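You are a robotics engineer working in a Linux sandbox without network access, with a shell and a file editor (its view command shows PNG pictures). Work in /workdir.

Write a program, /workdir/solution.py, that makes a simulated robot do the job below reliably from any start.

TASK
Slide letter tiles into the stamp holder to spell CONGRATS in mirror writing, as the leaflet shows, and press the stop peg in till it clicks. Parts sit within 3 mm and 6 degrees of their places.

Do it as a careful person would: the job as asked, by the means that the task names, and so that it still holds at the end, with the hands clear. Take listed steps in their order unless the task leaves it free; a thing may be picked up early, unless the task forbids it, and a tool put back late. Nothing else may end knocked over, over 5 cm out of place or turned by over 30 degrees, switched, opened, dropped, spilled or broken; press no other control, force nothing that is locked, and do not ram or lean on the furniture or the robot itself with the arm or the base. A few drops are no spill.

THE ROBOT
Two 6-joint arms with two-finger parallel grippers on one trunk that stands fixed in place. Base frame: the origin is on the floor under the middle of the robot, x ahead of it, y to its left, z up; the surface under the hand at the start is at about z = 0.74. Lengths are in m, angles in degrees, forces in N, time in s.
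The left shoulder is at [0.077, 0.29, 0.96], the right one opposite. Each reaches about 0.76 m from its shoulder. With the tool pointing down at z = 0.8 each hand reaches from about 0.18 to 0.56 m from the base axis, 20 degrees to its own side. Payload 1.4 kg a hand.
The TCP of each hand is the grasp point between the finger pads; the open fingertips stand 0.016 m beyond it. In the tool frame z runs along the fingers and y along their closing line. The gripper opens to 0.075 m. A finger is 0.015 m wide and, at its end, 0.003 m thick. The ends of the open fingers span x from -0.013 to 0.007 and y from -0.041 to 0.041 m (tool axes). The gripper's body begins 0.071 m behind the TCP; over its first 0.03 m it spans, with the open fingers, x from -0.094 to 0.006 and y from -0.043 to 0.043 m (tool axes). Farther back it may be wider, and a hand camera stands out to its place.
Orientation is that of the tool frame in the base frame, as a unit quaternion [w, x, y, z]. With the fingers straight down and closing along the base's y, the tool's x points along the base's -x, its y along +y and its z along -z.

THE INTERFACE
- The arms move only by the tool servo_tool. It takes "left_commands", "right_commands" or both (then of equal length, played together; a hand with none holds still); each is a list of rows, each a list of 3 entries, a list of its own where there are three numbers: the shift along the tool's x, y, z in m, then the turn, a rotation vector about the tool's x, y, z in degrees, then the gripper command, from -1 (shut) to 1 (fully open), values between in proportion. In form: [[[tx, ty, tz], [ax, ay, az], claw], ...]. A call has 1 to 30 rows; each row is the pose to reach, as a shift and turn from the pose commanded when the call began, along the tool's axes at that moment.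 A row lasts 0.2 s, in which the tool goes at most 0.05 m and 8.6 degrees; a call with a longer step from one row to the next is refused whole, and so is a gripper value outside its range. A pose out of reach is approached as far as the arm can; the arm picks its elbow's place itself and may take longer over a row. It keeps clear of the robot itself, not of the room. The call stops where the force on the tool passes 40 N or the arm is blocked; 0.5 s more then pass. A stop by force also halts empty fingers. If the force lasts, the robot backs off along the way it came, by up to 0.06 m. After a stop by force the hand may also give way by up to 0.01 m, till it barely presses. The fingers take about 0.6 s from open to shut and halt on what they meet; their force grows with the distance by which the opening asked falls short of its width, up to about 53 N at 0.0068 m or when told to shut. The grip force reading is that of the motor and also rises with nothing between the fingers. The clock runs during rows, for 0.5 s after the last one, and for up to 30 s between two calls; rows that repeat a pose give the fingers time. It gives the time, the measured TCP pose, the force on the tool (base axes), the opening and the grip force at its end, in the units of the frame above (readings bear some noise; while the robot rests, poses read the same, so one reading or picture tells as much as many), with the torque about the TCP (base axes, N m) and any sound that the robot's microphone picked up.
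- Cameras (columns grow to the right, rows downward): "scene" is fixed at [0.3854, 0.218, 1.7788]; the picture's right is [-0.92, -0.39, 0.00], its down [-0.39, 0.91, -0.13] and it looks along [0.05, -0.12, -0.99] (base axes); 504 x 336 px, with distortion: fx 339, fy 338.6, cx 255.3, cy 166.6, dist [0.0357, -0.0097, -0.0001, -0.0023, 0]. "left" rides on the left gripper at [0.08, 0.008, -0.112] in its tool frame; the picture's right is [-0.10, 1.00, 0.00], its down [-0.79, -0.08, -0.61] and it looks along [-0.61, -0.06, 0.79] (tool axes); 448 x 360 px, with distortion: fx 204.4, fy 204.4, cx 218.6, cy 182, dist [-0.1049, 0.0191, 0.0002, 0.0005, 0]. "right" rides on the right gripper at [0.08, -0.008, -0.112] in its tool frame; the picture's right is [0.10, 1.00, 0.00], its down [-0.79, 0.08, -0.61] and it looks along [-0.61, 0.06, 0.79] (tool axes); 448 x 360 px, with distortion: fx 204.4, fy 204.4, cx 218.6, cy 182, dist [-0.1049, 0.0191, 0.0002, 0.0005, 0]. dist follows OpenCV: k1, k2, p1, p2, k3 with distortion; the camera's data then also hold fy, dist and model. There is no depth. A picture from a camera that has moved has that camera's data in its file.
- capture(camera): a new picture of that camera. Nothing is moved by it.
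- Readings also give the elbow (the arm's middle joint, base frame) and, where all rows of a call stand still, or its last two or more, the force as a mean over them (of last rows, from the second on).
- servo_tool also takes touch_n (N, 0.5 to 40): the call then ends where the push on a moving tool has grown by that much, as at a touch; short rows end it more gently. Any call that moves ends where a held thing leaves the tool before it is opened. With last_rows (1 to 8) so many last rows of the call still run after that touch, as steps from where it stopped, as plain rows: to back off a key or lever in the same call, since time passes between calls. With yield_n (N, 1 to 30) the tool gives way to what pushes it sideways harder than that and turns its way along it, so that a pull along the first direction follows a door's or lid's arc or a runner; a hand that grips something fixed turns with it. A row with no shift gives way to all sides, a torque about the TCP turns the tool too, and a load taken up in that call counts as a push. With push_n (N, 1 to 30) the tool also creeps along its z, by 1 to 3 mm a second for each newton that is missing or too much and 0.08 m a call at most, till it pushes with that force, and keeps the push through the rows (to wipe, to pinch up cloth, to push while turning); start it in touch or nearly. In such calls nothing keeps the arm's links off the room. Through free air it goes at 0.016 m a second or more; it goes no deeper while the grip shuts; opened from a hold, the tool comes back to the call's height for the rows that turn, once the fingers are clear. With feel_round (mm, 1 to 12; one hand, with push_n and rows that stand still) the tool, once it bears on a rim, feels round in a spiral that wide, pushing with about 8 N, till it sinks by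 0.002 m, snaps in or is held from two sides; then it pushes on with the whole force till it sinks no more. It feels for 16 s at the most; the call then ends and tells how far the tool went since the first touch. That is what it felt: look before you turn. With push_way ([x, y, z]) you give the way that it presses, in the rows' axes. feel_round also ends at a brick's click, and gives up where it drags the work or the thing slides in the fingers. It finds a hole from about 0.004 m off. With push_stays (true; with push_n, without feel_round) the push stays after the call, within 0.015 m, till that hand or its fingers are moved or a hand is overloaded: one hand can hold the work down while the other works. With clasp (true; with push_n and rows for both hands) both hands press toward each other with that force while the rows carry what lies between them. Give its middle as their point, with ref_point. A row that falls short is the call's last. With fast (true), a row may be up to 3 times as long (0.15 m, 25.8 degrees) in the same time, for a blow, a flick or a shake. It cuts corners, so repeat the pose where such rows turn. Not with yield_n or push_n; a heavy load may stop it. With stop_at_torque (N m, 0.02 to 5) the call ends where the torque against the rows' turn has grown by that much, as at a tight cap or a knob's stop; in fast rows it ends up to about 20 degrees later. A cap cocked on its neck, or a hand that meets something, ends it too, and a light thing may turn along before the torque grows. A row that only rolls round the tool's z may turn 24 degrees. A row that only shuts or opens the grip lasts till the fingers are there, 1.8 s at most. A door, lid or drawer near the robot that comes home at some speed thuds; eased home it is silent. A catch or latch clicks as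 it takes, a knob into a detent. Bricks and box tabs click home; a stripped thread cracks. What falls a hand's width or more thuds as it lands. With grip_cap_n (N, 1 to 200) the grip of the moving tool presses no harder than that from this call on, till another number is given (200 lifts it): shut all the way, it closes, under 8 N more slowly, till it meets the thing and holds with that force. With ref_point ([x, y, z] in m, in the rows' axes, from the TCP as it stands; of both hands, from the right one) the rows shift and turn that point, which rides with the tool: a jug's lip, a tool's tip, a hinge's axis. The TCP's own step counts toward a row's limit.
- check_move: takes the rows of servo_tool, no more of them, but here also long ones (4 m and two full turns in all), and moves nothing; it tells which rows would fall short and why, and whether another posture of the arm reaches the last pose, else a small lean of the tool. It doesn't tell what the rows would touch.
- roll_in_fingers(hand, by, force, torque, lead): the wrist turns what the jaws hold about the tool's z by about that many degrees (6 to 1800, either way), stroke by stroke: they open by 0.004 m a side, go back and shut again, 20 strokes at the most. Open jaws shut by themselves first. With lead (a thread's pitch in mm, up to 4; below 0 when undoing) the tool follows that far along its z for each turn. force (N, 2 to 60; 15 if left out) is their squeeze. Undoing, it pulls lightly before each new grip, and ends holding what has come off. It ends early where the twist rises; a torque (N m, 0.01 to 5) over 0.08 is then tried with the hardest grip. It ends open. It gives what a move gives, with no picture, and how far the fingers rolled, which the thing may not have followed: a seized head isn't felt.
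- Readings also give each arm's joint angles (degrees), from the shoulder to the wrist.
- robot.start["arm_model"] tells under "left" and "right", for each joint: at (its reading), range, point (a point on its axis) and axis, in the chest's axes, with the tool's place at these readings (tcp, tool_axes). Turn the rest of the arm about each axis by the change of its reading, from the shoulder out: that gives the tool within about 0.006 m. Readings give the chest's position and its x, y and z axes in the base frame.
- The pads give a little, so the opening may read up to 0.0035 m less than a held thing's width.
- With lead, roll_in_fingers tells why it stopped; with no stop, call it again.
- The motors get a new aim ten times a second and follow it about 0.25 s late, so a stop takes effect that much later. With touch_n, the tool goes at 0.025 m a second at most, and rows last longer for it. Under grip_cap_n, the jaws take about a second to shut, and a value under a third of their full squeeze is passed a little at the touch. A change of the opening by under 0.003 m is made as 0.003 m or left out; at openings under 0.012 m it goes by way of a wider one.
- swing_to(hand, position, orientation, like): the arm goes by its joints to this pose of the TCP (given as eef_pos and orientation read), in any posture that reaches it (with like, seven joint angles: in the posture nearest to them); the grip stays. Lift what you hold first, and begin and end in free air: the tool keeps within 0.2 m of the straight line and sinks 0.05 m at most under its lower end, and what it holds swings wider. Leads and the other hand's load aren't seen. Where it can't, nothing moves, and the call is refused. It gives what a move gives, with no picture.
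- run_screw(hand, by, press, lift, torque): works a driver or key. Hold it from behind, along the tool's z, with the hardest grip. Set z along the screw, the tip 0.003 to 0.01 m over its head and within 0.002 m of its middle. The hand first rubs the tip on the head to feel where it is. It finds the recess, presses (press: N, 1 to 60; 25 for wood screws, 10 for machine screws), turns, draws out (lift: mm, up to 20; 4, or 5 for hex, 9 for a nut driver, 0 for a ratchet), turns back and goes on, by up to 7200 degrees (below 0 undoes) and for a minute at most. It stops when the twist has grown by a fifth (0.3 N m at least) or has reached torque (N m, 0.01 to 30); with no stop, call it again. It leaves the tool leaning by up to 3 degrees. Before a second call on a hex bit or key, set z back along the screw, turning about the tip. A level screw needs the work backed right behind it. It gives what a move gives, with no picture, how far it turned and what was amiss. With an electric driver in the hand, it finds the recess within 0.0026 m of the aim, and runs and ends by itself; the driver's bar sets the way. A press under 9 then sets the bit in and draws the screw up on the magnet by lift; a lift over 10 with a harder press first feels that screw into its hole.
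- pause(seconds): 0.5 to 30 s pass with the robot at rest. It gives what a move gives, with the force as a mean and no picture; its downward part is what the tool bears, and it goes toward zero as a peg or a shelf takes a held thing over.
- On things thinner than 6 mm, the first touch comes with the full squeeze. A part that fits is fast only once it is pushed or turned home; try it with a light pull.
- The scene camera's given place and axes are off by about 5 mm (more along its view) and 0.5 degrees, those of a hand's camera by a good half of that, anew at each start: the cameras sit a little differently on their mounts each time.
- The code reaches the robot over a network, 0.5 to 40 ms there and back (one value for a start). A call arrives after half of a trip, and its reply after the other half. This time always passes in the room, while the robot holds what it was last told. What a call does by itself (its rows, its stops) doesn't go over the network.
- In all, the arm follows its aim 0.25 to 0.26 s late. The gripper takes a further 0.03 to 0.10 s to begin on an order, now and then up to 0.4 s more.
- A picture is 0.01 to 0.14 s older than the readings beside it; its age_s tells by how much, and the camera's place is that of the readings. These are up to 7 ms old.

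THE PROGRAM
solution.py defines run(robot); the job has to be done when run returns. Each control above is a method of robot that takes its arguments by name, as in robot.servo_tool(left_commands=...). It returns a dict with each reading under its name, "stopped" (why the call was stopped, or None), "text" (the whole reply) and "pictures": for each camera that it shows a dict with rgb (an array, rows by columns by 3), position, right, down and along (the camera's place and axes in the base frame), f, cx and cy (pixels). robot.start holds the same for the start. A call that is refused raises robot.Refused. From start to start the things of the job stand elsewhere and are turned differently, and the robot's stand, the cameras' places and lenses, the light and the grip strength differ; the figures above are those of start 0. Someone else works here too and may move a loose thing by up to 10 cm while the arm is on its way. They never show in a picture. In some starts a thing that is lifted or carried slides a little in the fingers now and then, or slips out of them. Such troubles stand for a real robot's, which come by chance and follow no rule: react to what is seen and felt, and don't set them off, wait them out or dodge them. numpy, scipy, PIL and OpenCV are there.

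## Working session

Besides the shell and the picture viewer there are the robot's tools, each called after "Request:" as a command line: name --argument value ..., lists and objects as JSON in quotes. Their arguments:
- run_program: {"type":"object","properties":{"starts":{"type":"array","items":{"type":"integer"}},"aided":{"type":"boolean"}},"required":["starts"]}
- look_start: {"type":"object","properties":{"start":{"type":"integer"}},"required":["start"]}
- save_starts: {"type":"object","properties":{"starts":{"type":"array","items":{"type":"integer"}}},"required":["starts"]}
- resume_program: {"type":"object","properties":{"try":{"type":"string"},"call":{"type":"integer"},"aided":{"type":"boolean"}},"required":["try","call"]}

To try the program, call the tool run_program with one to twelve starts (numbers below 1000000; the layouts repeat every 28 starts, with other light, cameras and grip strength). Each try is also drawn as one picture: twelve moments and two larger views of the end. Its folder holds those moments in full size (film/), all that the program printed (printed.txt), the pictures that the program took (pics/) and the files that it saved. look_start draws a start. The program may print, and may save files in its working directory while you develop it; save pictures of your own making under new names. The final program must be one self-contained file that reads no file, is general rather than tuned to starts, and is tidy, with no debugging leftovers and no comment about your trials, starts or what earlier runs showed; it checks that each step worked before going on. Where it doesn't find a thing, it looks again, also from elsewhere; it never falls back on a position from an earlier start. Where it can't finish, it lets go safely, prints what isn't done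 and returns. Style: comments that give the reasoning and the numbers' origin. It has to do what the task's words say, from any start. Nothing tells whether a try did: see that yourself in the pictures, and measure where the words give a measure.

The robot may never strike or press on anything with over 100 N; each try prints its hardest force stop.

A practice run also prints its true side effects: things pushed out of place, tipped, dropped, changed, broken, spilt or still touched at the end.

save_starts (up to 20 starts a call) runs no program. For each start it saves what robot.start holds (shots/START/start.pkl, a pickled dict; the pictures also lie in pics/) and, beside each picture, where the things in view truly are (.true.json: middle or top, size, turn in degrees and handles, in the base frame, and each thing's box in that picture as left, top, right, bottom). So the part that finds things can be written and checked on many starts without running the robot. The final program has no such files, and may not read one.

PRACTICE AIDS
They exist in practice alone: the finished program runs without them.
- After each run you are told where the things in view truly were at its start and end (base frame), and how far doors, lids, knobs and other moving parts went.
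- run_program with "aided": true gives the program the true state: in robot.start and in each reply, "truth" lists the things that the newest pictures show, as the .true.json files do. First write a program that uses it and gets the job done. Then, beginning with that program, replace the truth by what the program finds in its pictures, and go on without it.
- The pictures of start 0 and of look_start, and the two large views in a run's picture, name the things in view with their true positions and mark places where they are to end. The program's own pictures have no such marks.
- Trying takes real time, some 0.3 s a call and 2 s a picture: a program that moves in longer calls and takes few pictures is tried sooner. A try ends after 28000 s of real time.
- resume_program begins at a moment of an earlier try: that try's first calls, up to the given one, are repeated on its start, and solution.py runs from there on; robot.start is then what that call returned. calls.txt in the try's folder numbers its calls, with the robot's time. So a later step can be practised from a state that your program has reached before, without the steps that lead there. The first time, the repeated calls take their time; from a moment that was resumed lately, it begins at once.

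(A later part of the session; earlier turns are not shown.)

```bash
cd /workdir; cat dev/parts/c_picture.py
```

```text
# ------------------------------------------------------------------------- pictures


def templates():
    """Every letter at every 5 degrees, as a zero-mean unit pattern within the top face."""
    grid = np.arange(-10, 11.0)
    spots = np.stack(np.meshgrid(grid, grid, [0], indexing="ij"), -1).reshape(-1, 3)
    disc = norm(spots) < 10.5
    turned = apply(turn(-Z, YAWS), spots[disc])[..., None, :2]
    patterns = []
    for lines in GLYPHS.values():
        dots = pieces(lines, 0.7)[0]
        ink = np.clip((STROKE / 2 - norm(turned - dots).min(-1)) / 2 + 0.5, 0, 1)
        patterns.append(unit(ink - ink.mean(-1, keepdims=True)))
    return disc, np.array(patterns)


YAWS = np.arange(0, 360, 5.0)
DISC, TEMPLATES = templates()
STEP = 0.25  # px between the samples across an edge
BEARINGS = np.array(arc(0, 0, 1, 1, 0, 157.5))


class View:
    """A hand camera's lens, and the arm's state, as a picture was taken."""

    def __init__(self, data, arm):
        self.hand, self.q, self.aim = arm.hand, arm.q, arm.aim
        self.gripper = Solid(*gripper(arm.width))
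        self.focal = np.array([data["f"], data["fy"]])
        self.centre = np.array([data["cx"], data["cy"]])
        self.lens = np.array(data["dist"], float)
        self.size = np.array(np.shape(data["rgb"])[1::-1])

    def project(self, points):
        """Pixels of points in the camera's frame. The lens model holds up to r2 = 3.5."""
        xy = points[..., :2] / np.maximum(points[..., 2:], 1)
        r2 = np.minimum((xy * xy).sum(-1, keepdims=True), 3.5)
        k1, k2, p1, p2, k3 = self.lens
        bent = xy * (1 + r2 * (k1 + r2 * (k2 + r2 * k3)))
        bent += 2 * xy.prod(-1, keepdims=True) * (p1, p2) + (r2 + 2 * xy * xy) * (p2, p1)
        return bent * self.focal + self.centre

    def shows(self, points, margin=5):
        pixels = self.project(points)
        return (points[..., 2] > 30) & ((pixels > margin) & (pixels < self.size - margin)).all(-1)

    def meet(self, camera, pixel, z):
        """Where the ray through a pixel meets the height z; None if it points up."""
        flat = ((pixel - self.centre) / self.focal).reshape(1, 1, 2)
        ray = camera[:3, :3] @ np.append(cv2.undistortPoints(flat, np.eye(3), self.lens), 1)
        return camera[:3, 3] + ray * (z - camera[2, 3]) / ray[2] if ray[2] < -0.1 else None

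    def detail(self, camera, point):
        """Pixels per mm on a level surface at a point, the foreshortened way."""
        ray = camera[..., :3, 3] - point
        return self.focal[0] * ray[..., 2] / norm(ray) ** 2


class Picture(View):
    """A view with its pixels."""

    def __init__(self, data, arm):
        super().__init__(data, arm)
        rgb = np.asarray(data["rgb"], np.float32)
        # The brightest unsaturated pixels are the grey table; they give the colour cast.
        bright = rgb.mean(2)
        grey = (bright < 245) & (np.ptp(rgb, axis=2) < 0.3 * bright)
        grey &= bright >= np.percentile(bright[grey], 70) if grey.any() else False
        if grey.any():
            rgb = rgb / np.median(rgb[grey] / bright[grey][:, None], 0)
        self.light = rgb.mean(2)
        self.red, self.blue = rgb[..., 0] - rgb[..., 1], rgb[..., 2] - rgb[..., 1]

    def sample(self, image, pixels):
        return ndimage.map_coordinates(image, [pixels[..., 1], pixels[..., 0]], order=1,
                                       mode="nearest")

    def blobs(self, colour):
        """The pixels of each patch of "pink" or "teal" that lies wholly in the picture."""
        red, blue, light = (cv2.GaussianBlur(c, (0, 0), 0.8)
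                            for c in (self.red, self.blue, self.light + 8))
        # Tiles are a third redder than green; wood is so too, but lacks their blue.
        mask = (red > 0.15 * light) & (blue > 0) if colour == "pink" else red < -0.3 * light
        mask = ndimage.binary_fill_holes(ndimage.binary_closing(mask))
        count, labels, stats, _ = cv2.connectedComponentsWithStats(mask.astype(np.uint8))
        return [np.argwhere(labels == k)[:, ::-1] for k in range(1, count)
                if 30 < stats[k, 4] < 9000 and (stats[k, :2] > 2).all()
                and (stats[k, :2] + stats[k, 2:4] < self.size - 2).all()]

    def misfit(self, camera, blob, solid, poses):
        """How badly a blob's widths in eight directions suit the solid at each pose.

        Size counts less than shape, as it goes with the camera's uncertain height.
        """
        seen = np.ptp(blob @ BEARINGS.T, axis=0) + 3  # the colour test trims 3 px off
        due = np.ptp(self.project(apply(inv(camera) @ poses, solid.corners)) @ BEARINGS.T, axis=-2)
        ratio = np.log(seen / np.maximum(due, 1))
        return np.hypot(ratio.std(-1), ratio.mean(-1) / 3)

    def read_tile(self, camera, blob):
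        """A pink blob's letter, pose and score; None unless it reads beyond doubt."""
        middle = self.meet(camera, blob.mean(0), 9)
        if middle is None or self.detail(camera, middle) < 0.28:
            return None
        middle[2] = 0
        # The outline tells the foot's direction, which an O alone would not.
        misfit = self.misfit(camera, blob, TILE, frame(middle) @ turn(Z, YAWS))
        if misfit.min() > 0.08:
            return None
        grid = np.arange(-13, 14.0)
        spots = middle + np.stack(np.meshgrid(grid, grid, [LETTER_Z], indexing="ij"), -1)
        top = self.sample(self.light, self.project(apply(inv(camera), spots[:, :, 0])))
        windows = np.lib.stride_tricks.sliding_window_view(-top, (21, 21)).reshape(49, -1)[:, DISC]
        match = TEMPLATES @ unit(windows - windows.mean(1, keepdims=True)).T
        score = match - 2.5 * (misfit - misfit.min())[:, None]
        letter, yaw, shift = np.unravel_index(score.argmax(), score.shape)
        lead = score.max() - np.delete(score, letter, 0).max()
        pose = frame(middle + (shift // 7 - 3, shift % 7 - 3, 0), YAWS[yaw] * Z)
        # Drawings on the leaflet and half-hidden tiles score up to 0.7.
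        return (list(GLYPHS)[letter], pose, score.max()) if score.max() > 0.72 and lead > 0.06 else None

    def read_peg(self, camera, blob):
        """The same for a teal blob. The peg is told from its drawings by the wood round it."""
        middle = self.meet(camera, blob.mean(0), FLOOR + KNOB)
        if middle is None or self.detail(camera, middle) < 0.28:
            return None
        pose = frame((*middle[:2], FLOOR - PIN))
        ring = self.project(apply(inv(camera) @ pose, level(arc(0, 0, 16, 16), PIN)))
        wood = np.mean(self.sample(self.red - self.blue, ring) > 0.25 * self.sample(self.light, ring))
        return ("peg", pose, wood) if wood > 0.4 and self.misfit(camera, blob, PEG, pose) < 0.12 else None

    def tint(self, name, pixels):
        """How well the colour at these pixels suits a tile, or the peg; 1 will do.

        Tiles measure 0.3, half of that in glare, and the peg -0.5.
        """
        share = self.sample(self.red, pixels).sum() / (np.sum(self.sample(self.light, pixels) + 8) + 1)
        return share / (-0.2 if name == "peg" else 0.12)

    def responses(self, kind, pixels, spans, normals, offsets):
        """How clearly an edge of this kind lies at each offset along each normal; 1 will do.

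        Contrast is taken relative to the light there, so that shadows do not matter.
        """
        along = np.linspace(-0.35, 0.35, 5)[:, None] * spans[:, None, None]
        spots = pixels[:, None, None] + offsets[:, None, None] * normals[:, None, None] + along
        light = self.sample(self.light, spots).mean(2)

        def slope(profile, sigma, order):
            return ndimage.gaussian_filter1d(profile, sigma / STEP, 1, order, mode="nearest") / STEP**order

        ambient = light.mean(1, keepdims=True) + 12
        if kind == "metal":  # shiny: a step either way, or a thin line
            return np.hypot(slope(light, 0.6, 1), 1.3 * slope(light, 0.75, 2)) / ambient / 0.025
        if kind == "ink":
            return slope(light, 1.0, 2) / ambient / 0.04
        if kind == "crease":
            return np.abs(slope(light, 0.7, 1)) / ambient / 0.04
        # A coloured thing's outline. In the hand's shadow, brightness tells more than colour.
        colour = self.sample(self.red, spots).mean(2) * (1 if kind == "pink" else -1)
        fading = np.maximum(-slope(colour, 0.7, 1), 0)
        return np.hypot(fading / 0.03, slope(light, 0.7, 1) / 0.06) / ambient
```

```bash
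cd /workdir; cat dev/parts/d_world.py
```

```text
# ------------------------------------------------------------- what is believed true

# How an arm's true pose differs from its readings: the usual value and the spread
# of each part, from fits to pictures taken over the whole workspace.
ARM_ERRORS = {
    "base": ((0, 0, 0, 0, -0.6, 0), (10, 3, 3, 0.3, 0.4, 0.3)),  # the arm's foot, moved and tipped
    "offset": ((0, 0, 0, 0, 0, 0), (1, 3, 3, 3, 2.5, 3)),  # the joints' zeros
    "sag": ((0, 0.045, 0.04, 0.5, 0.8, 0), (0, 0.04, 0.08, 0.3, 0.4, 0)),  # degrees per N m of weight
    "play": ((0.19, 0.08, 0.06, 0.07, 0.11, 0.08), (0.08,) * 6),  # the link trails its motor
    "mount": ((0, 0, 0, 0, 0, 0), (3, 3, 3, 0.4, 0.4, 0.4)),  # the camera on the hand
    "swell": ((0, -0.4, 0, 0, 0, 0), (0.1, 0.3, 0, 0, 0, 0)),  # px by which pink and teal spread
    "rest": ((0, 0, 0, 0, 0, 0), (0.08, 0.1, 0.12, 0.15, 0.15, 0.15)),  # holds only nearby
}
# A joint stops this far short of its command (measured on slow steps).
FRICTION = np.array([0.3, 1.4, 1.1, 0.75, 0.75, 0.9])
# Where a thing truly is, 0.7 or more of its edges are found, or 0.55 in deep shadow or
# from low down. To be found among many trial poses takes more than to be seen again.
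SEEN, FOUND = 0.5, 0.58


def flat(shift, angle):
    """The spread of a thing that lies flat on something."""
    return np.array([shift, shift, 0, 0, 0, angle], float)


class World:
    """An iterated Kalman filter over both arms' errors and all things' poses.

    A thing's pose is its last stated place, in its carrier's frame (the room, the holder
    or a hand), times a small correction that is part of the state.
    """

    def __init__(self, start):
        keys = [*itertools.product(SIDE, ARM_ERRORS), *SOLIDS]
        self.slot = {key: slice(6 * i, 6 * i + 6) for i, key in enumerate(keys)}
        self.x = np.zeros(6 * len(keys))
        self.cov = np.zeros((len(self.x),) * 2)
        self.mounts, self.last_view, self.places = {}, {}, {}
        for hand in SIDE:
            for part, (usual, spread) in ARM_ERRORS.items():
                self.x[self.slot[hand, part]] = usual
                self.loosen((hand, part), spread)
            data = start["pictures"][hand]
            axes = Rotation.from_matrix(np.transpose([data["right"], data["down"], data["along"]]))
            camera = frame(room(data["position"]), axes.as_rotvec(degrees=True))
            self.mounts[hand] = inv(forward(hand, read_joints(hand, start))) @ camera

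    def loosen(self, key, spread):
        """Add doubt: six spreads, or rows of six that each are one way of erring."""
        ways = np.diag(spread) if np.ndim(spread) == 1 else spread
        self.cov[self.slot[key], self.slot[key]] += ways.T @ ways

    def put(self, name, pose, spread, carrier="room"):
        """State a thing's place anew and forget what was known of it."""
        self.places[name] = carrier, pose
        self.x[self.slot[name]] = self.cov[self.slot[name]] = self.cov[:, self.slot[name]] = 0
        self.loosen(name, spread)

    def shake(self, name, shift, angle):
        """Allow that a thing has slid and turned: on what it lies on, or between the jaws."""
        if self.carrier(name) not in SIDE:
            return self.loosen(name, flat(shift, angle))
        # Along the line of sight only its size would tell, and that misleads by 2 mm;
        # so it is taken to slide mostly across that line.
        back = inv(self.local(name))
        normal, sight = back[:3, 1], unit((back @ self.lens(self.carrier(name)))[:3, 3] - PINCH)
        across = unit(np.cross(normal, sight))
        shifts = shift * across, shift / 5 * np.cross(normal, across), np.radians(angle) * np.cross(PINCH, normal)
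        return self.loosen(name, np.hstack([shifts, np.outer((0, 0, angle), normal)]))

    def touch(self, name, hand, q, aim, height):
        """Learn from a held thing's resting at a height; this tells how far off it is."""
        def lowest(x):
            return apply(self.pose(name, self.tool(hand, q, aim, x), x), SOLIDS[name].corners)[..., 2].min(-1) - 0.3

        slope = (lowest(self.x + 1e-3 * np.eye(len(self.x))) - lowest(self.x)) / 1e-3
        gain = self.cov @ slope / (slope @ self.cov @ slope + 0.5**2)
        self.x += gain * (height - lowest(self.x))
        self.cov -= np.outer(gain, slope @ self.cov)

    def loaded(self):
        return [name for name in self.places if self.carrier(name) == "holder"]

    def held(self, hand):
        return next((name for name in self.places if self.carrier(name) == hand), None)

    def carrier(self, name):
        return self.places[name][0] if name in self.places else None

    def moved(self, key, x=None):
        x = (self.x if x is None else x)[..., self.slot[key]]
        return frame(x[..., :3], x[..., 3:])

    def local(self, name, x=None):
        """A thing's pose in its carrier's frame."""
        return self.places[name][1] @ self.moved(name, x)

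    def pose(self, name, tool=None, x=None):
        """A thing's pose in the room; for a held thing, give the tool's."""
        carrier, pose = self.carrier(name), self.local(name, x)
        if carrier == "holder":
            return self.pose("holder", x=x) @ pose
        return pose if carrier == "room" else tool @ pose

    def bias(self, hand, q, trail, x):
        """True minus read joint angles; trail (-1 to 1) is the side the play lies on."""
        offset, sag, play, rest = (x[..., self.slot[hand, part]]
                                   for part in ("offset", "sag", "play", "rest"))
        return offset + sag * load(q) + play * trail + rest

    def base(self, hand, x=None):
        return frame(shoulder(hand)) @ self.moved((hand, "base"), x) @ frame(-shoulder(hand))

    def tool(self, hand, q, aim=None, x=None):
        """The tool's true pose when the joints read q and are commanded to aim."""
        trail = 0 if aim is None else np.clip((q - aim) / FRICTION, -1, 1)
        true = q + self.bias(hand, q, trail, self.x if x is None else x)
        return self.base(hand, x) @ forward(hand, true)

    def joints(self, hand, tool):
        """What the joints read when the tool truly has this pose."""
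        offset = self.x[self.slot[hand, "offset"]]
        true = backward(hand, inv(self.base(hand)) @ tool, LOW[2] + max(offset[2], -4))
        return true - self.bias(hand, true - offset, 0, self.x)

    def lens(self, hand, x=None):
        """The camera's pose in the tool's frame."""
        return self.mounts[hand] @ self.moved((hand, "mount"), x)

    def camera(self, picture):
        return self.tool(picture.hand, picture.q, picture.aim) @ self.lens(picture.hand)

    def in_camera(self, picture, x):
        """The poses of all things in the camera's frame, for one state or many."""
        tool = self.tool(picture.hand, picture.q, picture.aim, x)
        back = inv(tool @ self.lens(picture.hand, x))
        return {name: back @ self.pose(name, tool, x) for name in self.places
                if self.carrier(name) in ("room", "holder", picture.hand)}

    def linearise(self, picture, points):
        """For each thing's points: their pixels, and how these change with the state."""
        free = np.flatnonzero(self.cov.diagonal())
        poses = self.in_camera(picture, np.vstack([self.x, self.x + 1e-3 * np.eye(len(self.x))[free]]))
        result = {}
        for name, some in points.items():
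            pixels = picture.project(apply(poses[name], some))
            slopes = np.zeros(pixels.shape[1:] + self.x.shape)
            slopes[..., free] = np.moveaxis(pixels[1:] - pixels[0], 0, -1) / 1e-3
            result[name] = pixels[0], slopes
        return result

    def fit(self, picture, prior, marks, noise):
        """Move the state to suit the marks; gives the new covariance.

        A thing's marks are points of it, directions in the picture, the pixels found for
        them, which count only along those directions, and which swell each is subject to.
        Neighbouring marks err alike, so those of one thing weigh no more than ten together.
        """
        gain, swell = np.eye(len(prior)), self.slot[picture.hand, "swell"]
        if not marks:
            self.x = prior.copy()
        for _ in range(3 if marks else 0):
            rows, misses, weights = [], [], []
            linear = self.linearise(picture, {name: m[0] for name, m in marks.items()})
            for name, (pixels, slopes) in linear.items():
                _, normals, found, swells = marks[name]
                rows.append(np.einsum("na,nak->nk", normals, slopes))
                rows[-1][:, swell] = swells
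                misses.append(((found - pixels) * normals).sum(1) - swells @ self.x[swell])
                weights.append(np.full(len(found), min(1, 10 / len(found)) / noise**2))
            rows, misses, weights = map(np.concatenate, (rows, misses, weights))
            wanted, trust = misses + rows @ (self.x - prior), np.ones(len(misses))
            for _ in range(4):  # stray marks lose their weight
                weighted = rows.T * (weights * trust)
                gain = inv(np.eye(len(prior)) + self.cov @ weighted @ rows)
                step = gain @ self.cov @ (weighted @ wanted)
                trust = 1 / (1 + ((wanted - rows @ step) / (1.5 * noise)) ** 2)
            self.x = prior + step
        cov = gain @ self.cov
        return (cov + cov.T) / 2

    def recognise(self, picture):
        """Read loose tiles and the peg. One that isn't where it was believed is put anew."""
        camera, marks = self.camera(picture), {}
        readings = [picture.read_tile(camera, blob) for blob in picture.blobs("pink")]
        readings += [picture.read_peg(camera, blob) for blob in picture.blobs("teal")]
        # What shows in the slot or in the hand is no loose thing, whatever it reads as.
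        screens = [(ROW if name == "holder" else SOLIDS[name], inv(camera @ pose))
                   for name, pose in self.in_camera(picture, self.x).items()
                   if name in ("holder", self.held(picture.hand))]
        for name, pose, _ in sorted(filter(None, readings), key=lambda r: -r[2]):
            ray = np.array([camera[:3, 3], pose[:3, 3] + 9 * Z])
            if (name in marks or self.carrier(name) not in (None, "room")
                    or any(solid.entry(*apply(back, ray)) < 1 for solid, back in screens)):
                continue
            points = level([(10, 0), (0, 10), (-10, 0), (0, -10)], LETTER_Z)
            agrees = name in self.places
            if agrees:
                period = 1e-3 if name == "peg" else 180 if name in REVERSIBLE else 360
                angle = heading(inv(pose) @ self.pose(name))
                pose = pose @ turn(Z, period * round(angle / period))
                agrees = abs(angle - period * round(angle / period)) < 20
            found = picture.project(apply(inv(camera) @ pose, points))
            if agrees:
                pixels, slopes = self.linearise(picture, {name: points})[name]
                miss, slope = (found - pixels).mean(0), slopes.mean(0)
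                agrees = miss @ np.linalg.solve(slope @ self.cov @ slope.T + np.eye(2), miss) < 20
            if not agrees:
                self.put(name, pose, flat(60, 0 if name == "peg" else 20))
            marks[name] = (np.repeat(points, 2, 0), np.tile(np.eye(2), (4, 1)),
                           np.repeat(found, 2, 0), np.zeros((8, 6)))
        return marks

    def entry(self, poses, name, points, other, swell):
        """Where the camera's rays through a thing's points enter another thing."""
        back = inv(poses[other])
        return SOLIDS[other].entry(back[:3, 3], apply(back @ poses[name], points), swell)

    def unhidden(self, picture, poses, name, points):
        """Which of a thing's points neither the robot nor another thing hides."""
        lens, held = self.lens(picture.hand), self.carrier(name) == picture.hand
        keep = picture.shows(apply(poses[name], points))
        keep &= picture.gripper.entry(lens[:3, 3], apply(lens @ poses[name], points), -0.5 if held else 3) > 1
        camera = self.camera(picture)
        keep &= PLATE.entry(camera[:3, 3], apply(camera @ poses[name], points)) > 1
        for other in poses.keys() - {name} if keep.any() else ():
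            keep &= self.entry(poses, name, points, other, 1 if name == "holder" else -0.7) > 1
        return keep

    def outline(self, picture, name, poses):
        """A thing's edges that should show, by kind: middles, and spans that keep it to one side."""
        solid, eye = SOLIDS[name], inv(poses[name])[:3, 3]
        kinds = {{"holder": "metal", "peg": "teal"}.get(name, "pink"): EDGES[name]}
        if name in GLYPHS:
            # Seen close and from low down, the raised letter's flanks mislead; the top's rim doesn't.
            low = norm(eye) < 170 and eye[2] - TILE_TOP < 0.65 * norm(eye - TILE_TOP * Z)
            kinds.update({"crease": TILE_RIM} if low else {"ink": GLYPH_LINES[name]})
        for kind, (points, spans) in kinds.items():
            across = unit(np.cross(spans, points - eye))
            outer, inner = (np.isfinite(solid.entry(eye, points + s * across)) for s in (0.2, -0.2))
            sign = np.where(outer, -1, 1)[:, None]
            if kind in ("pink", "teal"):  # colour shows only the silhouette
                keep = outer != inner
            else:
                keep = (solid.entry(eye, points, -0.1) > 0.999) & (outer & inner | (kind != "crease"))
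            points, spans, across = points[keep], (sign * spans)[keep], (sign * across)[keep]
            keep = self.unhidden(picture, poses, name, points)
            for other in poses.keys() & GLYPHS.keys() - {name} if kind == "pink" else ():
                keep &= np.isinf(self.entry(poses, name, points + 2 * across, other, 0))  # pink on pink
            if keep.any():
                yield kind, points[keep], spans[keep]

    def trace(self, picture, name, poses, reach):
        """Find a thing's edges: its marks, and how many were looked for.

        First the whole outline is shifted, by up to reach px, to where it suits best.
        """
        offsets = np.arange(-reach - 4, reach + 4.1, STEP)
        found = []
        for kind, points, spans in self.outline(picture, name, poses):
            pixels, a, b = (picture.project(apply(poses[name], points + s * spans)) for s in (0, -0.5, 0.5))
            normals = unit(b - a)[:, ::-1] * (1, -1)
            strength = picture.responses(kind, pixels, b - a, normals, offsets)
            swells = np.tile([kind == "pink", kind == "teal", 0, 0, 0, 0], (len(points), 1))
            found.append([v[norm(spans) * norm(b - a) > 3] for v in (points, pixels, normals, strength, swells)])
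        if sum(len(some[0]) for some in found) < 8:
            return None, 0
        points, pixels, normals, strength, swells = map(np.concatenate, zip(*found))
        n = np.arange(len(points))
        shifts = np.mgrid[-reach:reach + 0.1:0.5, -reach:reach + 0.1:0.5].reshape(2, -1).T
        shifts = shifts[norm(shifts) <= reach]
        votes = np.tanh(strength / 3)[n, np.round((shifts @ normals.T - offsets[0]) / STEP).astype(int)]
        votes = votes @ (1 / ((normals @ normals.T) ** 4).sum(1))  # each direction counts alike
        shift = shifts[np.argmax(votes * (1 - 0.15 * (norm(shifts) / (reach + 1)) ** 2))]
        away = offsets - (normals @ shift)[:, None]
        k = np.where(np.abs(away) < 1.8, strength, -np.inf).argmax(1)
        before, peak, after = strength[n, k - 1], strength[n, k], strength[n, k + 1]
        good = (peak > 1) & (peak >= before) & (peak >= after)
        # Edges are found in any clutter, so the colour must suit as well. But of the
        # held peg, little more than its top may show, and the hand's shadow blackens that.
        if name != "holder" and (name != "peg" or self.carrier(name) not in SIDE):
            core = CORE + (PIN + 3) * Z * (name == "peg")
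            core = apply(poses[name], core[self.unhidden(picture, poses, name, core)])
            good &= picture.tint(name, picture.project(core) + shift) > 1
        offset = offsets[k] + STEP / 2 * (after - before) / np.maximum(2 * peak - before - after, 1e-6)
        return [v[good] for v in (points, normals, pixels + normals * offset[:, None], swells)], len(points)

    def update(self, picture):
        """Learn from a picture. Gives, for each thing in view, the share of its edges found."""
        hand = picture.hand
        # What is left of an arm's error fades over some 20 degrees of travel or 2 of strain.
        now = np.append(picture.q, 10 * (picture.aim - picture.q) * (np.abs(picture.aim - picture.q) > 2 * FRICTION))
        kept = 0.9 * np.exp(-norm(now - self.last_view.get(hand, now)) / 20)
        self.last_view[hand], rest = now, self.slot[hand, "rest"]
        self.x[rest] *= kept
        self.cov[rest] *= kept
        self.cov[:, rest] *= kept
        self.loosen((hand, "rest"), np.sqrt(1 - kept**2) * np.array(ARM_ERRORS["rest"][1]))

        self.loosen((hand, "swell"), (0.05, 0.15, 0, 0, 0, 0))
        if self.held(hand):  # it may slide; but a picture tells its turn less well than the grip does
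            self.shake(self.held(hand), 0.3, 0.15)

        read = self.recognise(picture)
        prior = self.x.copy()
        cov = self.fit(picture, prior, read, 1.5)
        poses = self.in_camera(picture, self.x)
        near = [name for name, pose in poses.items() if picture.shows(apply(pose, SOLIDS[name].corners)).any()
                and norm(pose[:3, 3]) < 450]
        reach = {}
        for name, (_, slopes) in self.linearise(picture, {name: np.zeros((1, 3)) for name in near}).items():
            reach[name] = min(2 + round(2.5 * np.sqrt(np.trace(slopes[0] @ cov @ slopes[0].T))), 12)
        shares = {}
        for first in (True, False, False):
            marks = {}
            for name in near:
                some, sought = self.trace(picture, name, poses, reach[name] if first else 0)
                if sought:
                    shares[name] = len(some[0]) / sought
                    if shares[name] > SEEN:
                        marks[name] = some
            if marks:
                cov = self.fit(picture, prior, marks, 0.5)
                poses = self.in_camera(picture, self.x)
        self.cov = cov
        return shares

    def try_out(self, name, poses, spread, carrier, pictures):
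        """Put a thing at that pose where most of its edges are found; gives their share."""
        shares = []
        for pose in poses:
            self.put(name, pose, spread, carrier)
            traces = [self.trace(p, name, self.in_camera(p, self.x), 3) for p in pictures
                      if p.detail(self.camera(p), self.pose(name)[:3, 3]) > 0.25]
            found = sum(len(marks[0]) for marks, _ in traces if marks)
            shares.append(found / sum(sought + 5 for _, sought in traces) if found else 0)
        self.put(name, poses[np.argmax(shares)], spread, carrier)
        return max(shares)

    def find_in_holder(self, picture, name):
        """Put a tile where it shows best along the slot, or the peg in its hole; gives the share."""
        if name == "peg":
            poses = frame([(HOLE, 0, FLOOR - PIN)])
            return self.try_out(name, poses, (0.2, 0.2, 3, 0, 0, 0), "holder", [picture])
        poses = frame(np.outer(np.arange(PLACES[name], END, 3), X) + FLOOR * Z)
        return self.try_out(name, poses, (2, 0.5, 0, 0, 0, 2), "holder", [picture])

    def ground_views(self, pictures, spots, detail):
        """For each picture: which of a grid of spots it shows, and the log brightness's slope."""
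        for picture in pictures:
            camera, lens = self.camera(picture), self.lens(picture.hand)
            points = apply(inv(camera), spots)
            seen = picture.shows(points) & (picture.detail(camera, spots) > detail)
            seen[seen] = picture.gripper.entry(lens[:3, 3], apply(lens, points[seen]), 5) > 1
            dx, dy = np.gradient(np.log(picture.sample(picture.light, picture.project(points)) + 12))
            yield seen, dx + 1j * dy

    def find_wall(self, pictures, inside):
        """The line beyond these points where the table darkens most: its normal and distance."""
        cell, fall, cover = 6, 0, 1
        spots = np.moveaxis(np.mgrid[0:1000:cell, -700:700:cell, 0:1][..., 0], 0, -1) + 0.0
        for seen, slope in self.ground_views(pictures, spots, 0.08):
            fall, cover = fall - seen * slope / (np.abs(slope) + 0.5), cover + seen
        lines = []
        for out in turn(Z, np.arange(-120, 121))[:, :3, 0]:
            first = (inside @ out[:2]).max()
            steps = np.floor((spots @ out - first) / cell).astype(int)
            near = (steps >= 0) & (steps < 50)
            sums = np.bincount(steps[near], (fall / cover * (out @ (1, -1j, 0))).real[near], 50)
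            sums = ndimage.gaussian_filter1d(sums, 1.5)
            lines.append((sums.max(), out, first + cell * (sums.argmax() + 0.5)))
        return max(lines, key=lambda line: line[0])[1:]

    def find_holder(self, pictures):
        """Put the holder where its edges suit the pictures best; gives the share found."""
        cell, half, edges, cover = 2, 60, 0, 2
        spots = np.moveaxis(np.mgrid[0:900:cell, -600:600:cell, 20:21][..., 0], 0, -1) + 0.0
        for seen, slope in self.ground_views(pictures, spots, 0.25):
            # Squaring makes an edge the same whichever side is the brighter.
            edges, cover = edges + seen * slope**2 / (np.abs(slope)**2 + 0.03**2), cover + seen
        # What lies at another height smears out, and is taken off with the wider blur.
        edges = ndimage.gaussian_filter(edges / cover, 0.8) - ndimage.gaussian_filter(edges / cover, 4)
        edges = edges.astype(np.complex64)[..., None].view(np.float32)
        points, spans = pieces([line * m for line in HALF_LINES[:3:2] for m in (1, MIRROR)], cell)
        best, yaws = np.full(np.subtract(edges.shape[:2], 2 * half), -np.inf), 0
        for yaw in range(0, 360, 2):
            pattern = np.zeros((2 * half + 1, 2 * half + 1, 1), np.complex64)
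            i, j = np.round(apply(turn(Z, yaw), points)[:, :2] / cell + half).astype(int).T
            # The few cross edges count thrice: they tell it from the table's long ones.
            across = unit(spans)[:, :2] @ (1j, -1)
            pattern[i, j, 0] = across**2 * np.exp(2j * np.radians(yaw)) * (1 + 2 * across.real**2)
            score = cv2.matchTemplate(edges, pattern.view(np.float32), cv2.TM_CCORR)
            best, yaws = np.maximum(best, score), np.where(score > best, yaw, yaws)
        poses = []
        for _ in range(5):
            i, j = np.unravel_index(best.argmax(), best.shape)
            best[max(i - 5, 0):i + 6, max(j - 5, 0):j + 6] = -np.inf
            poses += [frame(spots[i + half, j + half] * (1, 1, 0), (yaws[i, j] + flip) * Z)
                      for flip in (0, 180)]
        return self.try_out("holder", poses, flat(4, 2), "room", pictures)
```

```bash
cd /workdir; cat dev/parts/e_plan.py dev/parts/f_arm.py
```

```text
# ------------------------------------------------------------------------- planning

NARROW, WIDE = 38, 54  # openings: 8 or 16 mm to spare on either side of a tile or the knob
SET_X = 104  # a tile is set down as near the bay's wide mouth as it stands safely
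RUN_UP = 9  # the fingers come down this far behind a tile that they are to push
BACK = frame((0, 0, -35))  # the tool drawn back along its fingers
MIDDLE = np.array([400, 0, 0])  # both arms reach this easily
# The plate that the arms stand on, their feet, and the points of a hand that the robot
# keeps clear of these; fitted to what check_move allows.
TRUNK = Solid(box(-200, 163, -600, 600, 50, 120),
              *(prism(arc(60, y, 60, 60), 100, 300) for y in (-300, 300)))
GUARD = np.vstack([ribs(FULL_WIDTH, 4), box(-93, 6, -63, 63, -70, -50),
                   box(-68, -20, -24, 24, -200, -100), box(72, 98, -10, 10, -132, -108)])
WRIST, WRIST_BULK = np.array([-TCP, -TCP - LINKS[4]]), 75  # its two motors, in tool axes


def trunk_gap(hand, q):
    """How far the robot itself takes a hand to be from its body; it goes by the readings."""
    return TRUNK.distance(apply(forward(hand, q), GUARD)).min(-1)


def raised(pose, height):
    return frame(np.multiply.outer(height, Z)) @ pose


def fingertips(yaw, tilt, lean, height):
    """Tool poses with the lowest part of the shut fingertips at this height over the origin."""
    poses = hanging((0, 0, 0), yaw, tilt, lean)
    corners = apply(poses, ribs(0, 2))
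    lowest = corners[..., 2:] < corners[..., 2:].min(1, keepdims=True) + 0.5
    return frame(height * Z - (corners * lowest).sum(1) / lowest.sum(1)) @ poses


def grips(name):
    """Tool poses, in a thing's frame, that hold it; and a cost, least when nearly upright.

    The fingertips stay 8.5 mm above its underside, which is 4 mm clear of the bay's walls.
    """
    yaws, xs, heights = {"peg": (range(0, 360, 15), [0], (PIN + 8.5, PIN + 12.5)),
                         "holder": ((0, 180), range(-80, 41, 20), [8.5])}.get(
                             name, (range(0, 360, 90), [0], [8.5]))
    yaw, tilt, x, height = combinations(yaws, range(-30, 51, 5), xs, heights)
    # The knob ends next to a tile, so the wedge of each finger is centred on it.
    shift = np.clip(2 - tilt / 10, -1, 2) * (name == "peg")
    poses = hanging(np.outer(x, X), yaw, tilt) @ frame(np.outer(shift, X) + (6 - TIP) * Z)
    lowest = apply(poses, finger(0))[..., 2].min(-1)
    cost = ((tilt - 5) / 35) ** 2 + np.abs(x) / 100 + (height - heights[0]) / 8
    return raised(poses, height - lowest), cost


def pushers():
    """Poses of the shut fingers against a tile's rear face, in its frame; and a cost.

    Side by side they push it squarely. Their tips ride just above the holder's lips. A
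    flank that overhangs the tile bears on its top edge and tends to ride up over it.
    """
    yaw, tilt, lean = combinations(range(0, 360, 15), range(-30, 46, 15), range(-30, 31, 15))
    poses = fingertips(yaw, tilt, lean, 8)
    x, y, z = np.moveaxis(apply(poses, ribs(0, 77)), -1, 0)
    tips = apply(poses, ribs(0, 2)[ribs(0, 2)[:, 2] == TIP])[..., 0].min(1)
    x[z > TILE_TOP] = np.inf
    front = x < x.min(1, keepdims=True) + 1
    poses[:, 0, 3] += HALF - x.min(1)
    poses[:, 1, 3] -= (y * front).sum(1) / front.sum(1)
    overhang = np.arctan2(np.maximum(tips - x.min(1), 0), TILE_TOP - 8)
    askew = 2 * np.sin(np.radians(yaw)) ** 2 + ((tilt - 5) / 45) ** 2 + (lean / 30) ** 2
    return poses, askew + 8 * np.sin(overhang) ** 2


PUSHERS = pushers()


class Trouble(Exception):
    """A step cannot be done, or did not go as planned."""


class Planner:
    """Chooses poses of a hand, by reach and by clearance from what the world holds."""

    def __init__(self, world):
        self.world, self.vacated, self.block, self.wall = world, [], None, None
        self.random, self.doubt = np.random.default_rng(0), 0

    def resting(self):
        """The poses of the things that no hand holds."""
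        world = self.world
        return {name: world.pose(name) for name in world.places if world.carrier(name) not in SIDE}

    def obstacles(self, skip):
        things = self.resting()
        if self.world.carrier("peg") == "room":
            self.block = frame((*things["peg"][:2, 3], 0))
        solids = [(SOLIDS[name], pose) for name, pose in things.items() if name not in skip]
        return solids + [(BLOCK, self.block)] * (self.block is not None)

    def room_at(self, spots, skip):
        """How far spots on the table are from all things."""
        return np.min([solid.distance(apply(inv(pose), spots * (1, 1, 0) + 2 * Z))
                       for solid, pose in self.obstacles(skip)], 0)

    def ground(self):
        """Points of the table where things of the job stand or stood."""
        points = [apply(pose, SOLIDS[name].corners if name == "holder" else np.zeros((1, 3)))
                  for name, pose in self.resting().items()]
        return np.vstack(self.vacated + points)[:, :2]

    def beyond(self, points, robot=True):
        """How far points lie outside the area that these, and the robot's front, span."""
        front = [(60, 300), (60, -300), (400, 130), (400, -130)] * robot
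        fence = ConvexHull([*self.ground(), *front]).equations
        return (points[..., :2] @ fence[:, :2].T + fence[:, 2]).max(-1)

    def clearance(self, tools, width, held=None, skip=()):
        """The least gap between the hand, with what it holds, and anything else."""
        parts = [*gripper(width), CAMERA]
        if held:
            parts.append(apply(self.world.local(held), SOLIDS[held].corners))
        hand = Solid(*parts)
        points = apply(tools, hand.corners)
        # Outside that area stand the walls and the leaflet, which leans back by 20 degrees.
        gap = np.minimum(points[..., 2], 40 + 0.36 * points[..., 2] - self.beyond(points)).min(-1)
        out, wall = self.wall
        bulk = np.hstack([points @ out, apply(tools, WRIST) @ out + WRIST_BULK]).max(-1)
        gap = np.minimum(gap, wall - bulk)
        for solid, pose in self.obstacles(skip):
            local = inv(pose) @ tools
            near = norm(local[:, :2, 3]) < 300
            if near.any():
                gaps = hand.distance(apply(inv(local[near]), solid.corners)), solid.distance(apply(local[near], hand.corners))
                gap[near] = np.minimum(gap[near], np.hstack(gaps).min(-1))
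        return gap

    def strain(self, hand, tools, spare=2):
        """How near to its limits the arm is at each pose; inf out of reach."""
        q = self.world.joints(hand, tools)
        short = norm(self.world.tool(hand, q)[..., :3, 3] - tools[..., :3, 3])
        least = np.minimum(slack(q), trunk_gap(hand, q) - 4)
        return np.where((least > spare) & (short < 1), 3 * np.exp(-np.abs(least) / 12), np.inf)

    def cost(self, hand, tools, width, skip, spare=2):
        """The same with the nearness of obstacles added; inf without that many mm to spare."""
        cost = self.strain(hand, tools, spare)
        reached = np.isfinite(cost)
        if reached.any():
            gap = self.clearance(tools[reached], width, skip=skip)
            cost[reached] += np.where(gap > spare, 3 * np.exp(-np.abs(gap) / 4), np.inf)
        return cost

    def blind(self, hand, tools, name):
        """From which of these poses the robot's plate hides a thing."""
        cameras = (tools @ self.world.lens(hand))[..., :3, 3]
        return PLATE.entry(self.world.pose(name)[:3, 3] + PINCH, cameras, 6) < 1

    def choose(self, costs):
        """The hand and index of the least cost, or None. After failures, chance has a say."""
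        costs = {hand: cost + self.doubt * self.random.random(cost.shape) for hand, cost in costs.items()}
        hand = min(costs, key=lambda hand: costs[hand].min())
        return (hand, costs[hand].argmin()) if np.isfinite(costs[hand].min()) else None

    def line(self, hand, q, tool, step):
        """Joint angles that take the TCP straight to a pose; the joints share the turn evenly."""
        world = self.world
        start, end = world.tool(hand, q)[:3, 3], world.joints(hand, tool)
        n = int(max(norm(tool[:3, 3] - start) / step, np.abs(end - q).max() / step * 3.5)) + 1
        poses = world.tool(hand, np.linspace(q, end, n + 1)[1:])
        poses[:, :3, 3] = np.linspace(start, tool[:3, 3], n + 1)[1:]
        return np.clip(world.joints(hand, poses), LOW, HIGH)

    def route(self, hand, q, tool, width):
        """The lowest way up, across and down to a pose that keeps 14 mm clear, or else the best."""
        start, held, routes = self.world.tool(hand, q), self.world.held(hand), []
        for height, inwards in itertools.product((0, 70, 95, 130, 180), (0, 0.5)):
            up, over = (raised(pose, max(0, height - pose[2, 3])) for pose in (start, tool))
            half = self.world.tool(hand, (self.world.joints(hand, up) + self.world.joints(hand, over)) / 2)
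            half[:3, 3] = (up + over)[:3, 3] / 2
            half[:2, 3] += inwards * (MIDDLE - half[:3, 3])[:2]
            legs = [q[None]]
            for pose in (up, half, over, tool):
                legs.append(self.line(hand, legs[-1][-1], pose, 20))
            across = np.vstack([legs[1][-1], *legs[2:4]])
            gap = self.clearance(self.world.tool(hand, across), width, held)
            gap = min(gap.min(), trunk_gap(hand, across).min())
            # Short waits at the corners keep them from being cut when the path is smoothed.
            path = [legs[1], [legs[1][-1]] * 2, *legs[2:4], [legs[3][-1]] * 2, legs[4]]
            routes.append((gap - height / 100 - inwards, np.vstack(path)))
            if gap > 14:
                break
        return max(routes, key=lambda route: route[0])[1]

    def seats(self, name):
        """Where a thing goes into the holder, in the holder's frame, each way round that will do."""
        if name == "peg":
            return frame((HOLE, 0, FLOOR - PIN), np.outer(range(0, 360, 15), Z))
        return frame((SET_X, 0, FLOOR), np.outer((0, 180) if name in REVERSIBLE else (0,), Z))

    def seating(self, hand, name, holds, spare=2):
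        """The cost of seating a thing, each way round (rows), with each of these grips.

        A picture tells depth poorly, so the camera had better not look across the slot.
        """
        seats = self.seats(name)[:, None]
        sight = unit((seats @ holds @ self.world.lens(hand) - seats)[..., :3, 3])
        tools = (self.world.pose("holder") @ seats @ holds).reshape(-1, 4, 4)
        # With the round peg, most of these poses are the same.
        _, some, like = np.unique(tools.round(2) + 0, True, True, axis=0)
        costs = [self.cost(hand, tools[some], width, [name], spare) for width in (2 * HALF, NARROW)]
        return np.max(costs, 0)[like].reshape(sight.shape[:2]) + 2 * sight[..., 1] ** 2

    def grip(self, name):
        """The hand and grip to take a thing with, best one that can seat it too; or None."""
        holds, own = grips(name)
        tools, costs = self.world.pose(name) @ holds, {}
        above = raised(tools, 30)
        detour = np.inf if name == "peg" else 6  # the peg cannot be stood down on the way
        for hand in SIDE:
            costs[hand] = own + self.cost(hand, tools, NARROW, [name])
            costs[hand] += np.minimum(self.seating(hand, name, holds).min(0), detour)
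            costs[hand] += 4 * (self.blind(hand, tools, name) | self.blind(hand, above, name))
            costs[hand][np.isinf(self.strain(hand, above, -2))] = np.inf
        choice = self.choose(costs)
        return choice and (choice[0], holds[choice[1]])

    def stopover(self, hand, name):
        """Where to stand a held tile down so that the next grip can seat it."""
        holds, own = grips(name)
        x, y, yaw = self.random.uniform((200, -350, 0), (620, 350, 360), (6000, 3)).T
        poses = frame(np.transpose([x, y, 0 * x]), np.outer(yaw, Z))
        poses = poses[(self.room_at(poses[:, :3, 3], [name]) > 36) & (self.beyond(poses[:, :3, 3], False) < 0)][:250]
        cost = self.cost(hand, poses @ inv(self.world.local(name)), NARROW, [name])
        later = {other: own + self.seating(other, name, holds).min(0) for other in SIDE}
        rough = cost + np.min([(later[other] + self.strain(other, poses[:, None] @ holds)).min(1) for other in SIDE], 0)
        best = np.argsort(rough)[:20]
        cost = cost[best] + np.min([(later[other] + self.cost(other, poses[best, None] @ holds, NARROW, [name])).min(1)
                                    for other in SIDE], 0)
        if np.isinf(cost).all():
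            raise Trouble(f"no place was found to take {name} from anew")
        return poses[best[cost.argmin()]]

    def way_in(self, name):
        """The way to drag a tile towards the middle that crowds other things least."""
        place = self.world.pose(name)[:3, 3]
        angle, length = combinations(range(-75, 76, 15), (25, 45, 70, 95))
        ways = turn(Z, angle)[:, :3, :3] @ unit(MIDDLE - place) * length[:, None]
        room = self.room_at(place + np.linspace(ways / 4, ways, 7), [name])
        # Its foot sweeps 20 mm round its middle, and open fingers need 36 mm at the end.
        lacks = 23 - room.min(0), 36 - room[-1], self.beyond(place + ways, False) - 5
        crowding = (30, 3, 10) @ np.maximum(lacks, 0)
        return ways[np.argmin(norm(place + ways - MIDDLE) + crowding)]

    def poise(self, name, spot, way):
        """The hand, and its pose with the shut fingertips on a spot, that can go this way."""
        yaw, tilt, lean = combinations(range(0, 360, 15), range(-40, 61, 10), range(-50, 51, 10))
        tools = frame(spot) @ fingertips(yaw, tilt, lean, 0)
        stations = [tools @ BACK, *(frame(t * way) @ tools for t in (0, 0.5, 1))]
        choice = self.choose({
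            hand: np.max([self.cost(hand, poses, 0, [name]) for poses in stations], 0)
            + self.strain(hand, raised(tools, -20))  # pressing, the command lies that much lower
            + 3 * self.blind(hand, tools @ BACK, name) + (tilt**2 + lean**2) / 40**2 for hand in SIDE})
        if not choice:
            raise Trouble(f"{name} is out of reach")
        return choice[0], tools[choice[1]]

    def overlook(self, hand, q, name):
        """A pose, not far from these joint angles, that shows a thing from steeply above."""
        spot = self.world.pose(name)[:3, 3] + PINCH
        yaw, tilt, lean, x, z = combinations(range(0, 360, 15), range(-30, 46, 15),
                                             range(-30, 31, 15), (0, 40), (65, 105))
        tools = hanging(spot, yaw, tilt, lean) @ frame(-np.transpose([x, 0 * x, z]))
        sight = (tools @ self.world.lens(hand))[:, :3, 3] - spot
        cost = self.cost(hand, tools, WIDE, []) + norm(self.world.joints(hand, tools) - q) / 60
        cost += 6 * (1 - unit(sight)[:, 2]) + norm(sight) / 100
        choice = self.choose({hand: np.where(self.blind(hand, tools, name), np.inf, cost)})
        if not choice:
            raise Trouble(f"{name} cannot be looked at")
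        return tools[choice[1]]

    def pushing(self, hand, holder, start, name, skip):
        """The cost of each pusher, for sliding a tile from this x to its place."""
        poses, own = PUSHERS
        ends = [holder @ frame((x, 0, FLOOR)) @ poses for x in (start + RUN_UP, PLACES[name] - 4)]
        return own + np.max([self.cost(hand, end, 0, skip) for end in ends], 0)

    def push(self, name):
        """The hand and pusher that slide a tile from where it is to its place."""
        holder, start = self.world.pose("holder"), self.world.local(name)[0, 3]
        choice = self.choose({hand: self.pushing(hand, holder, start, name, [name, "holder"])
                              for hand in SIDE})
        if not choice:
            raise Trouble(f"no hand can push {name} home")
        return choice[0], PUSHERS[0][choice[1]]

    def hardship(self, holder):
        """The cost of the hardest part of loading the holder, if it stood at this pose."""
        skip = ["holder", *self.world.loaded()]
        costs = [min(self.pushing(hand, holder, SET_X, WORD[0], skip).min() for hand in SIDE)]
        for name in (WORD[-1], "peg"):
            holds, own = grips(name)
            tools = holder @ self.seats(name)[0] @ holds
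            costs.append(min((own + self.cost(hand, tools, NARROW, skip)).min() for hand in SIDE))
        return max(costs)

    def haul(self, goal):
        """The hand and grip to draw the holder to a pose with; None if the way is not free."""
        now, (holds, own) = self.world.pose("holder"), grips("holder")
        skip = ["holder", *self.world.loaded()]
        others = np.vstack([apply(pose, solid.corners) for solid, pose in self.obstacles(skip)])
        way = frame(np.linspace(0, (goal - now)[:3, 3], 9)[1:]) @ now
        corners, (out, wall) = apply(goal, HOLDER.corners), self.wall
        # Towards the robot its end may go 60 mm past the outermost thing: at the worst it
        # then overhangs the table's edge by a quarter of its length.
        if (HOLDER.distance(apply(inv(way), others)).min() < 6 or (corners @ out).max() > wall - 5
                or self.beyond(corners).max() > 20 or self.beyond(corners, False).max() > 60):
            return None
        stations = (now, ["holder"]), (way[3], skip), (goal, skip)
        choice = self.choose({
            hand: np.max([self.cost(hand, pose @ holds, FULL_WIDTH, some)
                          for pose, some in stations], 0) + own for hand in SIDE})
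        return choice and (choice[0], holds[choice[1]])

    def handier(self):
        """A pose nearby where an awkward holder is much easier to load; or None."""
        now, best = self.world.pose("holder"), None
        least = min(self.hardship(now), 100) - 1.5
        for length, angle in itertools.product((35, 70, 105, 140), range(0, 360, 15)):
            goal = frame(length * turn(Z, angle)[:3, 0]) @ now
            if (least > 2.5 or best is not None) and self.haul(goal):
                cost = self.hardship(goal) + length / 150
                if cost < least:
                    least, best = cost, goal
        return best

    def sight(self, view, tools, spots):
        """The chance that a tile at each spot would be read from each of these tool poses."""
        lens = self.world.lens(view.hand)
        cameras, local = tools @ lens, apply(inv(tools), spots)
        chance = np.clip((view.detail(cameras[:, None], spots) - 0.25) / 0.25, 0, 0.9)
        chance *= view.shows(apply(inv(lens), local), 25)
        chance[chance > 0] *= view.gripper.entry(lens[:3, 3], local[chance > 0], 10) > 1
        for row, camera in zip(chance, cameras):
            row[row > 0] *= PLATE.entry(camera[:3, 3], spots[row > 0], 6) > 1
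        return chance

    def viewpoint(self, view, spots, weights):
        """The safe pose, of many drawn by chance, that shows most of these spots; and its worth."""
        hand = view.hand
        x, y, z, yaw, tilt, lean = self.random.uniform((200, -400, 70, -110, -25, -25), (700, 400, 160, 110, 35, 25), (2000, 6)).T
        yaw += np.degrees(np.arctan2(y - shoulder(hand)[1], x))
        tools = hanging(np.transpose([x, y, z]), yaw, tilt, lean)
        tools = tools[(self.strain(hand, tools) < 1.5) & (self.beyond(tools[:, :3, 3]) < 20)]
        worth = np.concatenate([self.sight(view, some, spots) @ weights for some in np.array_split(tools, 20)])
        best = np.argsort(-worth)[:100]
        worth = np.where(self.clearance(tools[best], WIDE) > 15, worth[best], -1)
        return worth.max(), hand, tools[best[worth.argmax()]]


# --------------------------------------------------------------------------- motion

STIFFNESS = np.array([1.4, 1.4, 1.4, 0.5, 0.175, 0.175])  # N m per degree of command


class Arm:
    """Drives one arm by its joints, making up for their friction."""

    def __init__(self, robot, hand):
        self.robot, self.hand, self.clicked = robot, hand, False
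        self.note(robot.start)
        self.aim, self.opening, self.parked = self.q, FULL_WIDTH, False
        self.extra = np.zeros(6)

    def note(self, reply):
        self.reply, self.q = reply, read_joints(self.hand, reply)
        self.width = 1000 * reply[self.hand + "_grip_width"]
        self.listen(reply)

    def listen(self, reply):
        self.clicked |= any(sound in str(reply.get("heard")) for sound in ("click", "snap"))

    def rest(self):
        """Wait till the arm has stopped swinging; stretched out, it may take seconds."""
        for _ in range(10):
            before = self.q
            self.note(self.robot.pause(seconds=0.5))
            if np.abs(self.q - before).max() < 0.15:
                break

    def swing(self, q):
        """Go to these joint angles. Unlike rows, this does not build on the last command."""
        tool, s = forward(self.hand, q), -SIDE[self.hand]
        with contextlib.suppress(self.robot.Refused):  # then the arm stays as it is
            self.note(self.robot.swing_to(
                hand=self.hand, position=((tool[:3, 3] + TABLE) / 1000).tolist(),
                orientation=np.roll(Rotation.from_matrix(tool[:3, :3]).as_quat(), 1).tolist(),
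                like=np.array([s * q[0], q[1], 0, q[2], q[3], s * q[4] + 90, s * q[5]]).tolist()))
            self.aim = q

    def send(self, aims):
        """Command these joint angles, a row each, or more where a step is too long for one."""
        rows = [self.aim]
        for aim in np.clip(aims, LOW - 3, HIGH + 3):
            step = twist(inv(forward(self.hand, rows[-1])) @ forward(self.hand, aim))
            count = int(max(norm(step[:3]) / 40, norm(step[3:]) / 7.5)) + 1
            rows.extend(np.linspace(rows[-1], aim, count + 1)[1:])
        claw = 2 * self.opening / FULL_WIDTH - 1
        for first in range(1, len(rows), 30):
            some = np.array(rows[first:first + 30])
            steps = twist(inv(forward(self.hand, self.aim)) @ forward(self.hand, some))
            commands = [[(step[:3] / 1000).tolist(), step[3:].tolist(), claw] for step in steps]
            try:
                self.note(self.robot.servo_tool(**{self.hand + "_commands": commands}))
            except self.robot.Refused as refusal:
                raise Trouble(str(refusal)) from None
            self.aim, self.parked = some[-1], False
            if self.reply["stopped"]:
                self.aim = self.q
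                raise Trouble(self.reply["stopped"])
            if "out of reach" in self.reply["text"]:
                self.swing(self.q)  # so that the command is known again
                if norm((forward(self.hand, some[-1]) - forward(self.hand, self.q))[:3, 3]) > 25:
                    raise Trouble(f"the {self.hand} hand fell short")
                return self.send(np.reshape(rows[first + 30:], (-1, 6)))

    def lead(self, q, way):
        """How far ahead a joint's command must be as it moves this way (-1 to 1).

        The shoulder's friction grows with its load; it and the elbow also sag a little.
        """
        lag = np.array([0.36, 0.41, 0.95, 0.8, 0.75, 0.82]) + 0.11 * load(q) * (0, 1, 0, 0, 0, 0)
        return way * lag - (0, 0.25, 0.15, 0, 0, 0)

    def follow(self, path):
        """Move through these joint angles and come to rest.

        Stretched out, the arm swings with a period of about four rows; taking the mean
        over as many leaves it still.
        """
        path = np.vstack([[self.q] * 3, path, [path[-1]] * 3])
        path = np.lib.stride_tricks.sliding_window_view(path, 4, 0).mean(-1)
        way = np.clip(np.diff(path, axis=0, prepend=self.q[None]) / 0.02, -1, 1)
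        aims = path + self.lead(path, way)
        self.send(np.vstack([aims, aims[-1]]))

    def nudge(self, step):
        """Move some joints a little; the others stay. Each learns from its shortfall."""
        way, before = np.sign(step), self.q
        loose = self.q + self.lead(self.q, way) + way * self.extra
        self.send(np.where(way, loose + np.outer((0.25, 0.5, 0.75, 1, 1), step), self.aim))
        self.extra = np.clip(self.extra + way * (before + step - self.q) / 2, -0.7, 0.7)

    def bear(self, q, flex):
        """Strain against something that holds the joints at q."""
        aim = q + flex + self.lead(q, np.clip(flex, -1, 1))
        self.send([*np.linspace(self.aim, aim, 4)[1:], aim])

    def relax(self):
        """Take the strain out of the joints."""
        self.send([*np.linspace(self.aim, self.q, 6)[1:], self.q])

    def grip(self, opening):
        self.opening = opening
        self.send([self.aim] * 2)
```

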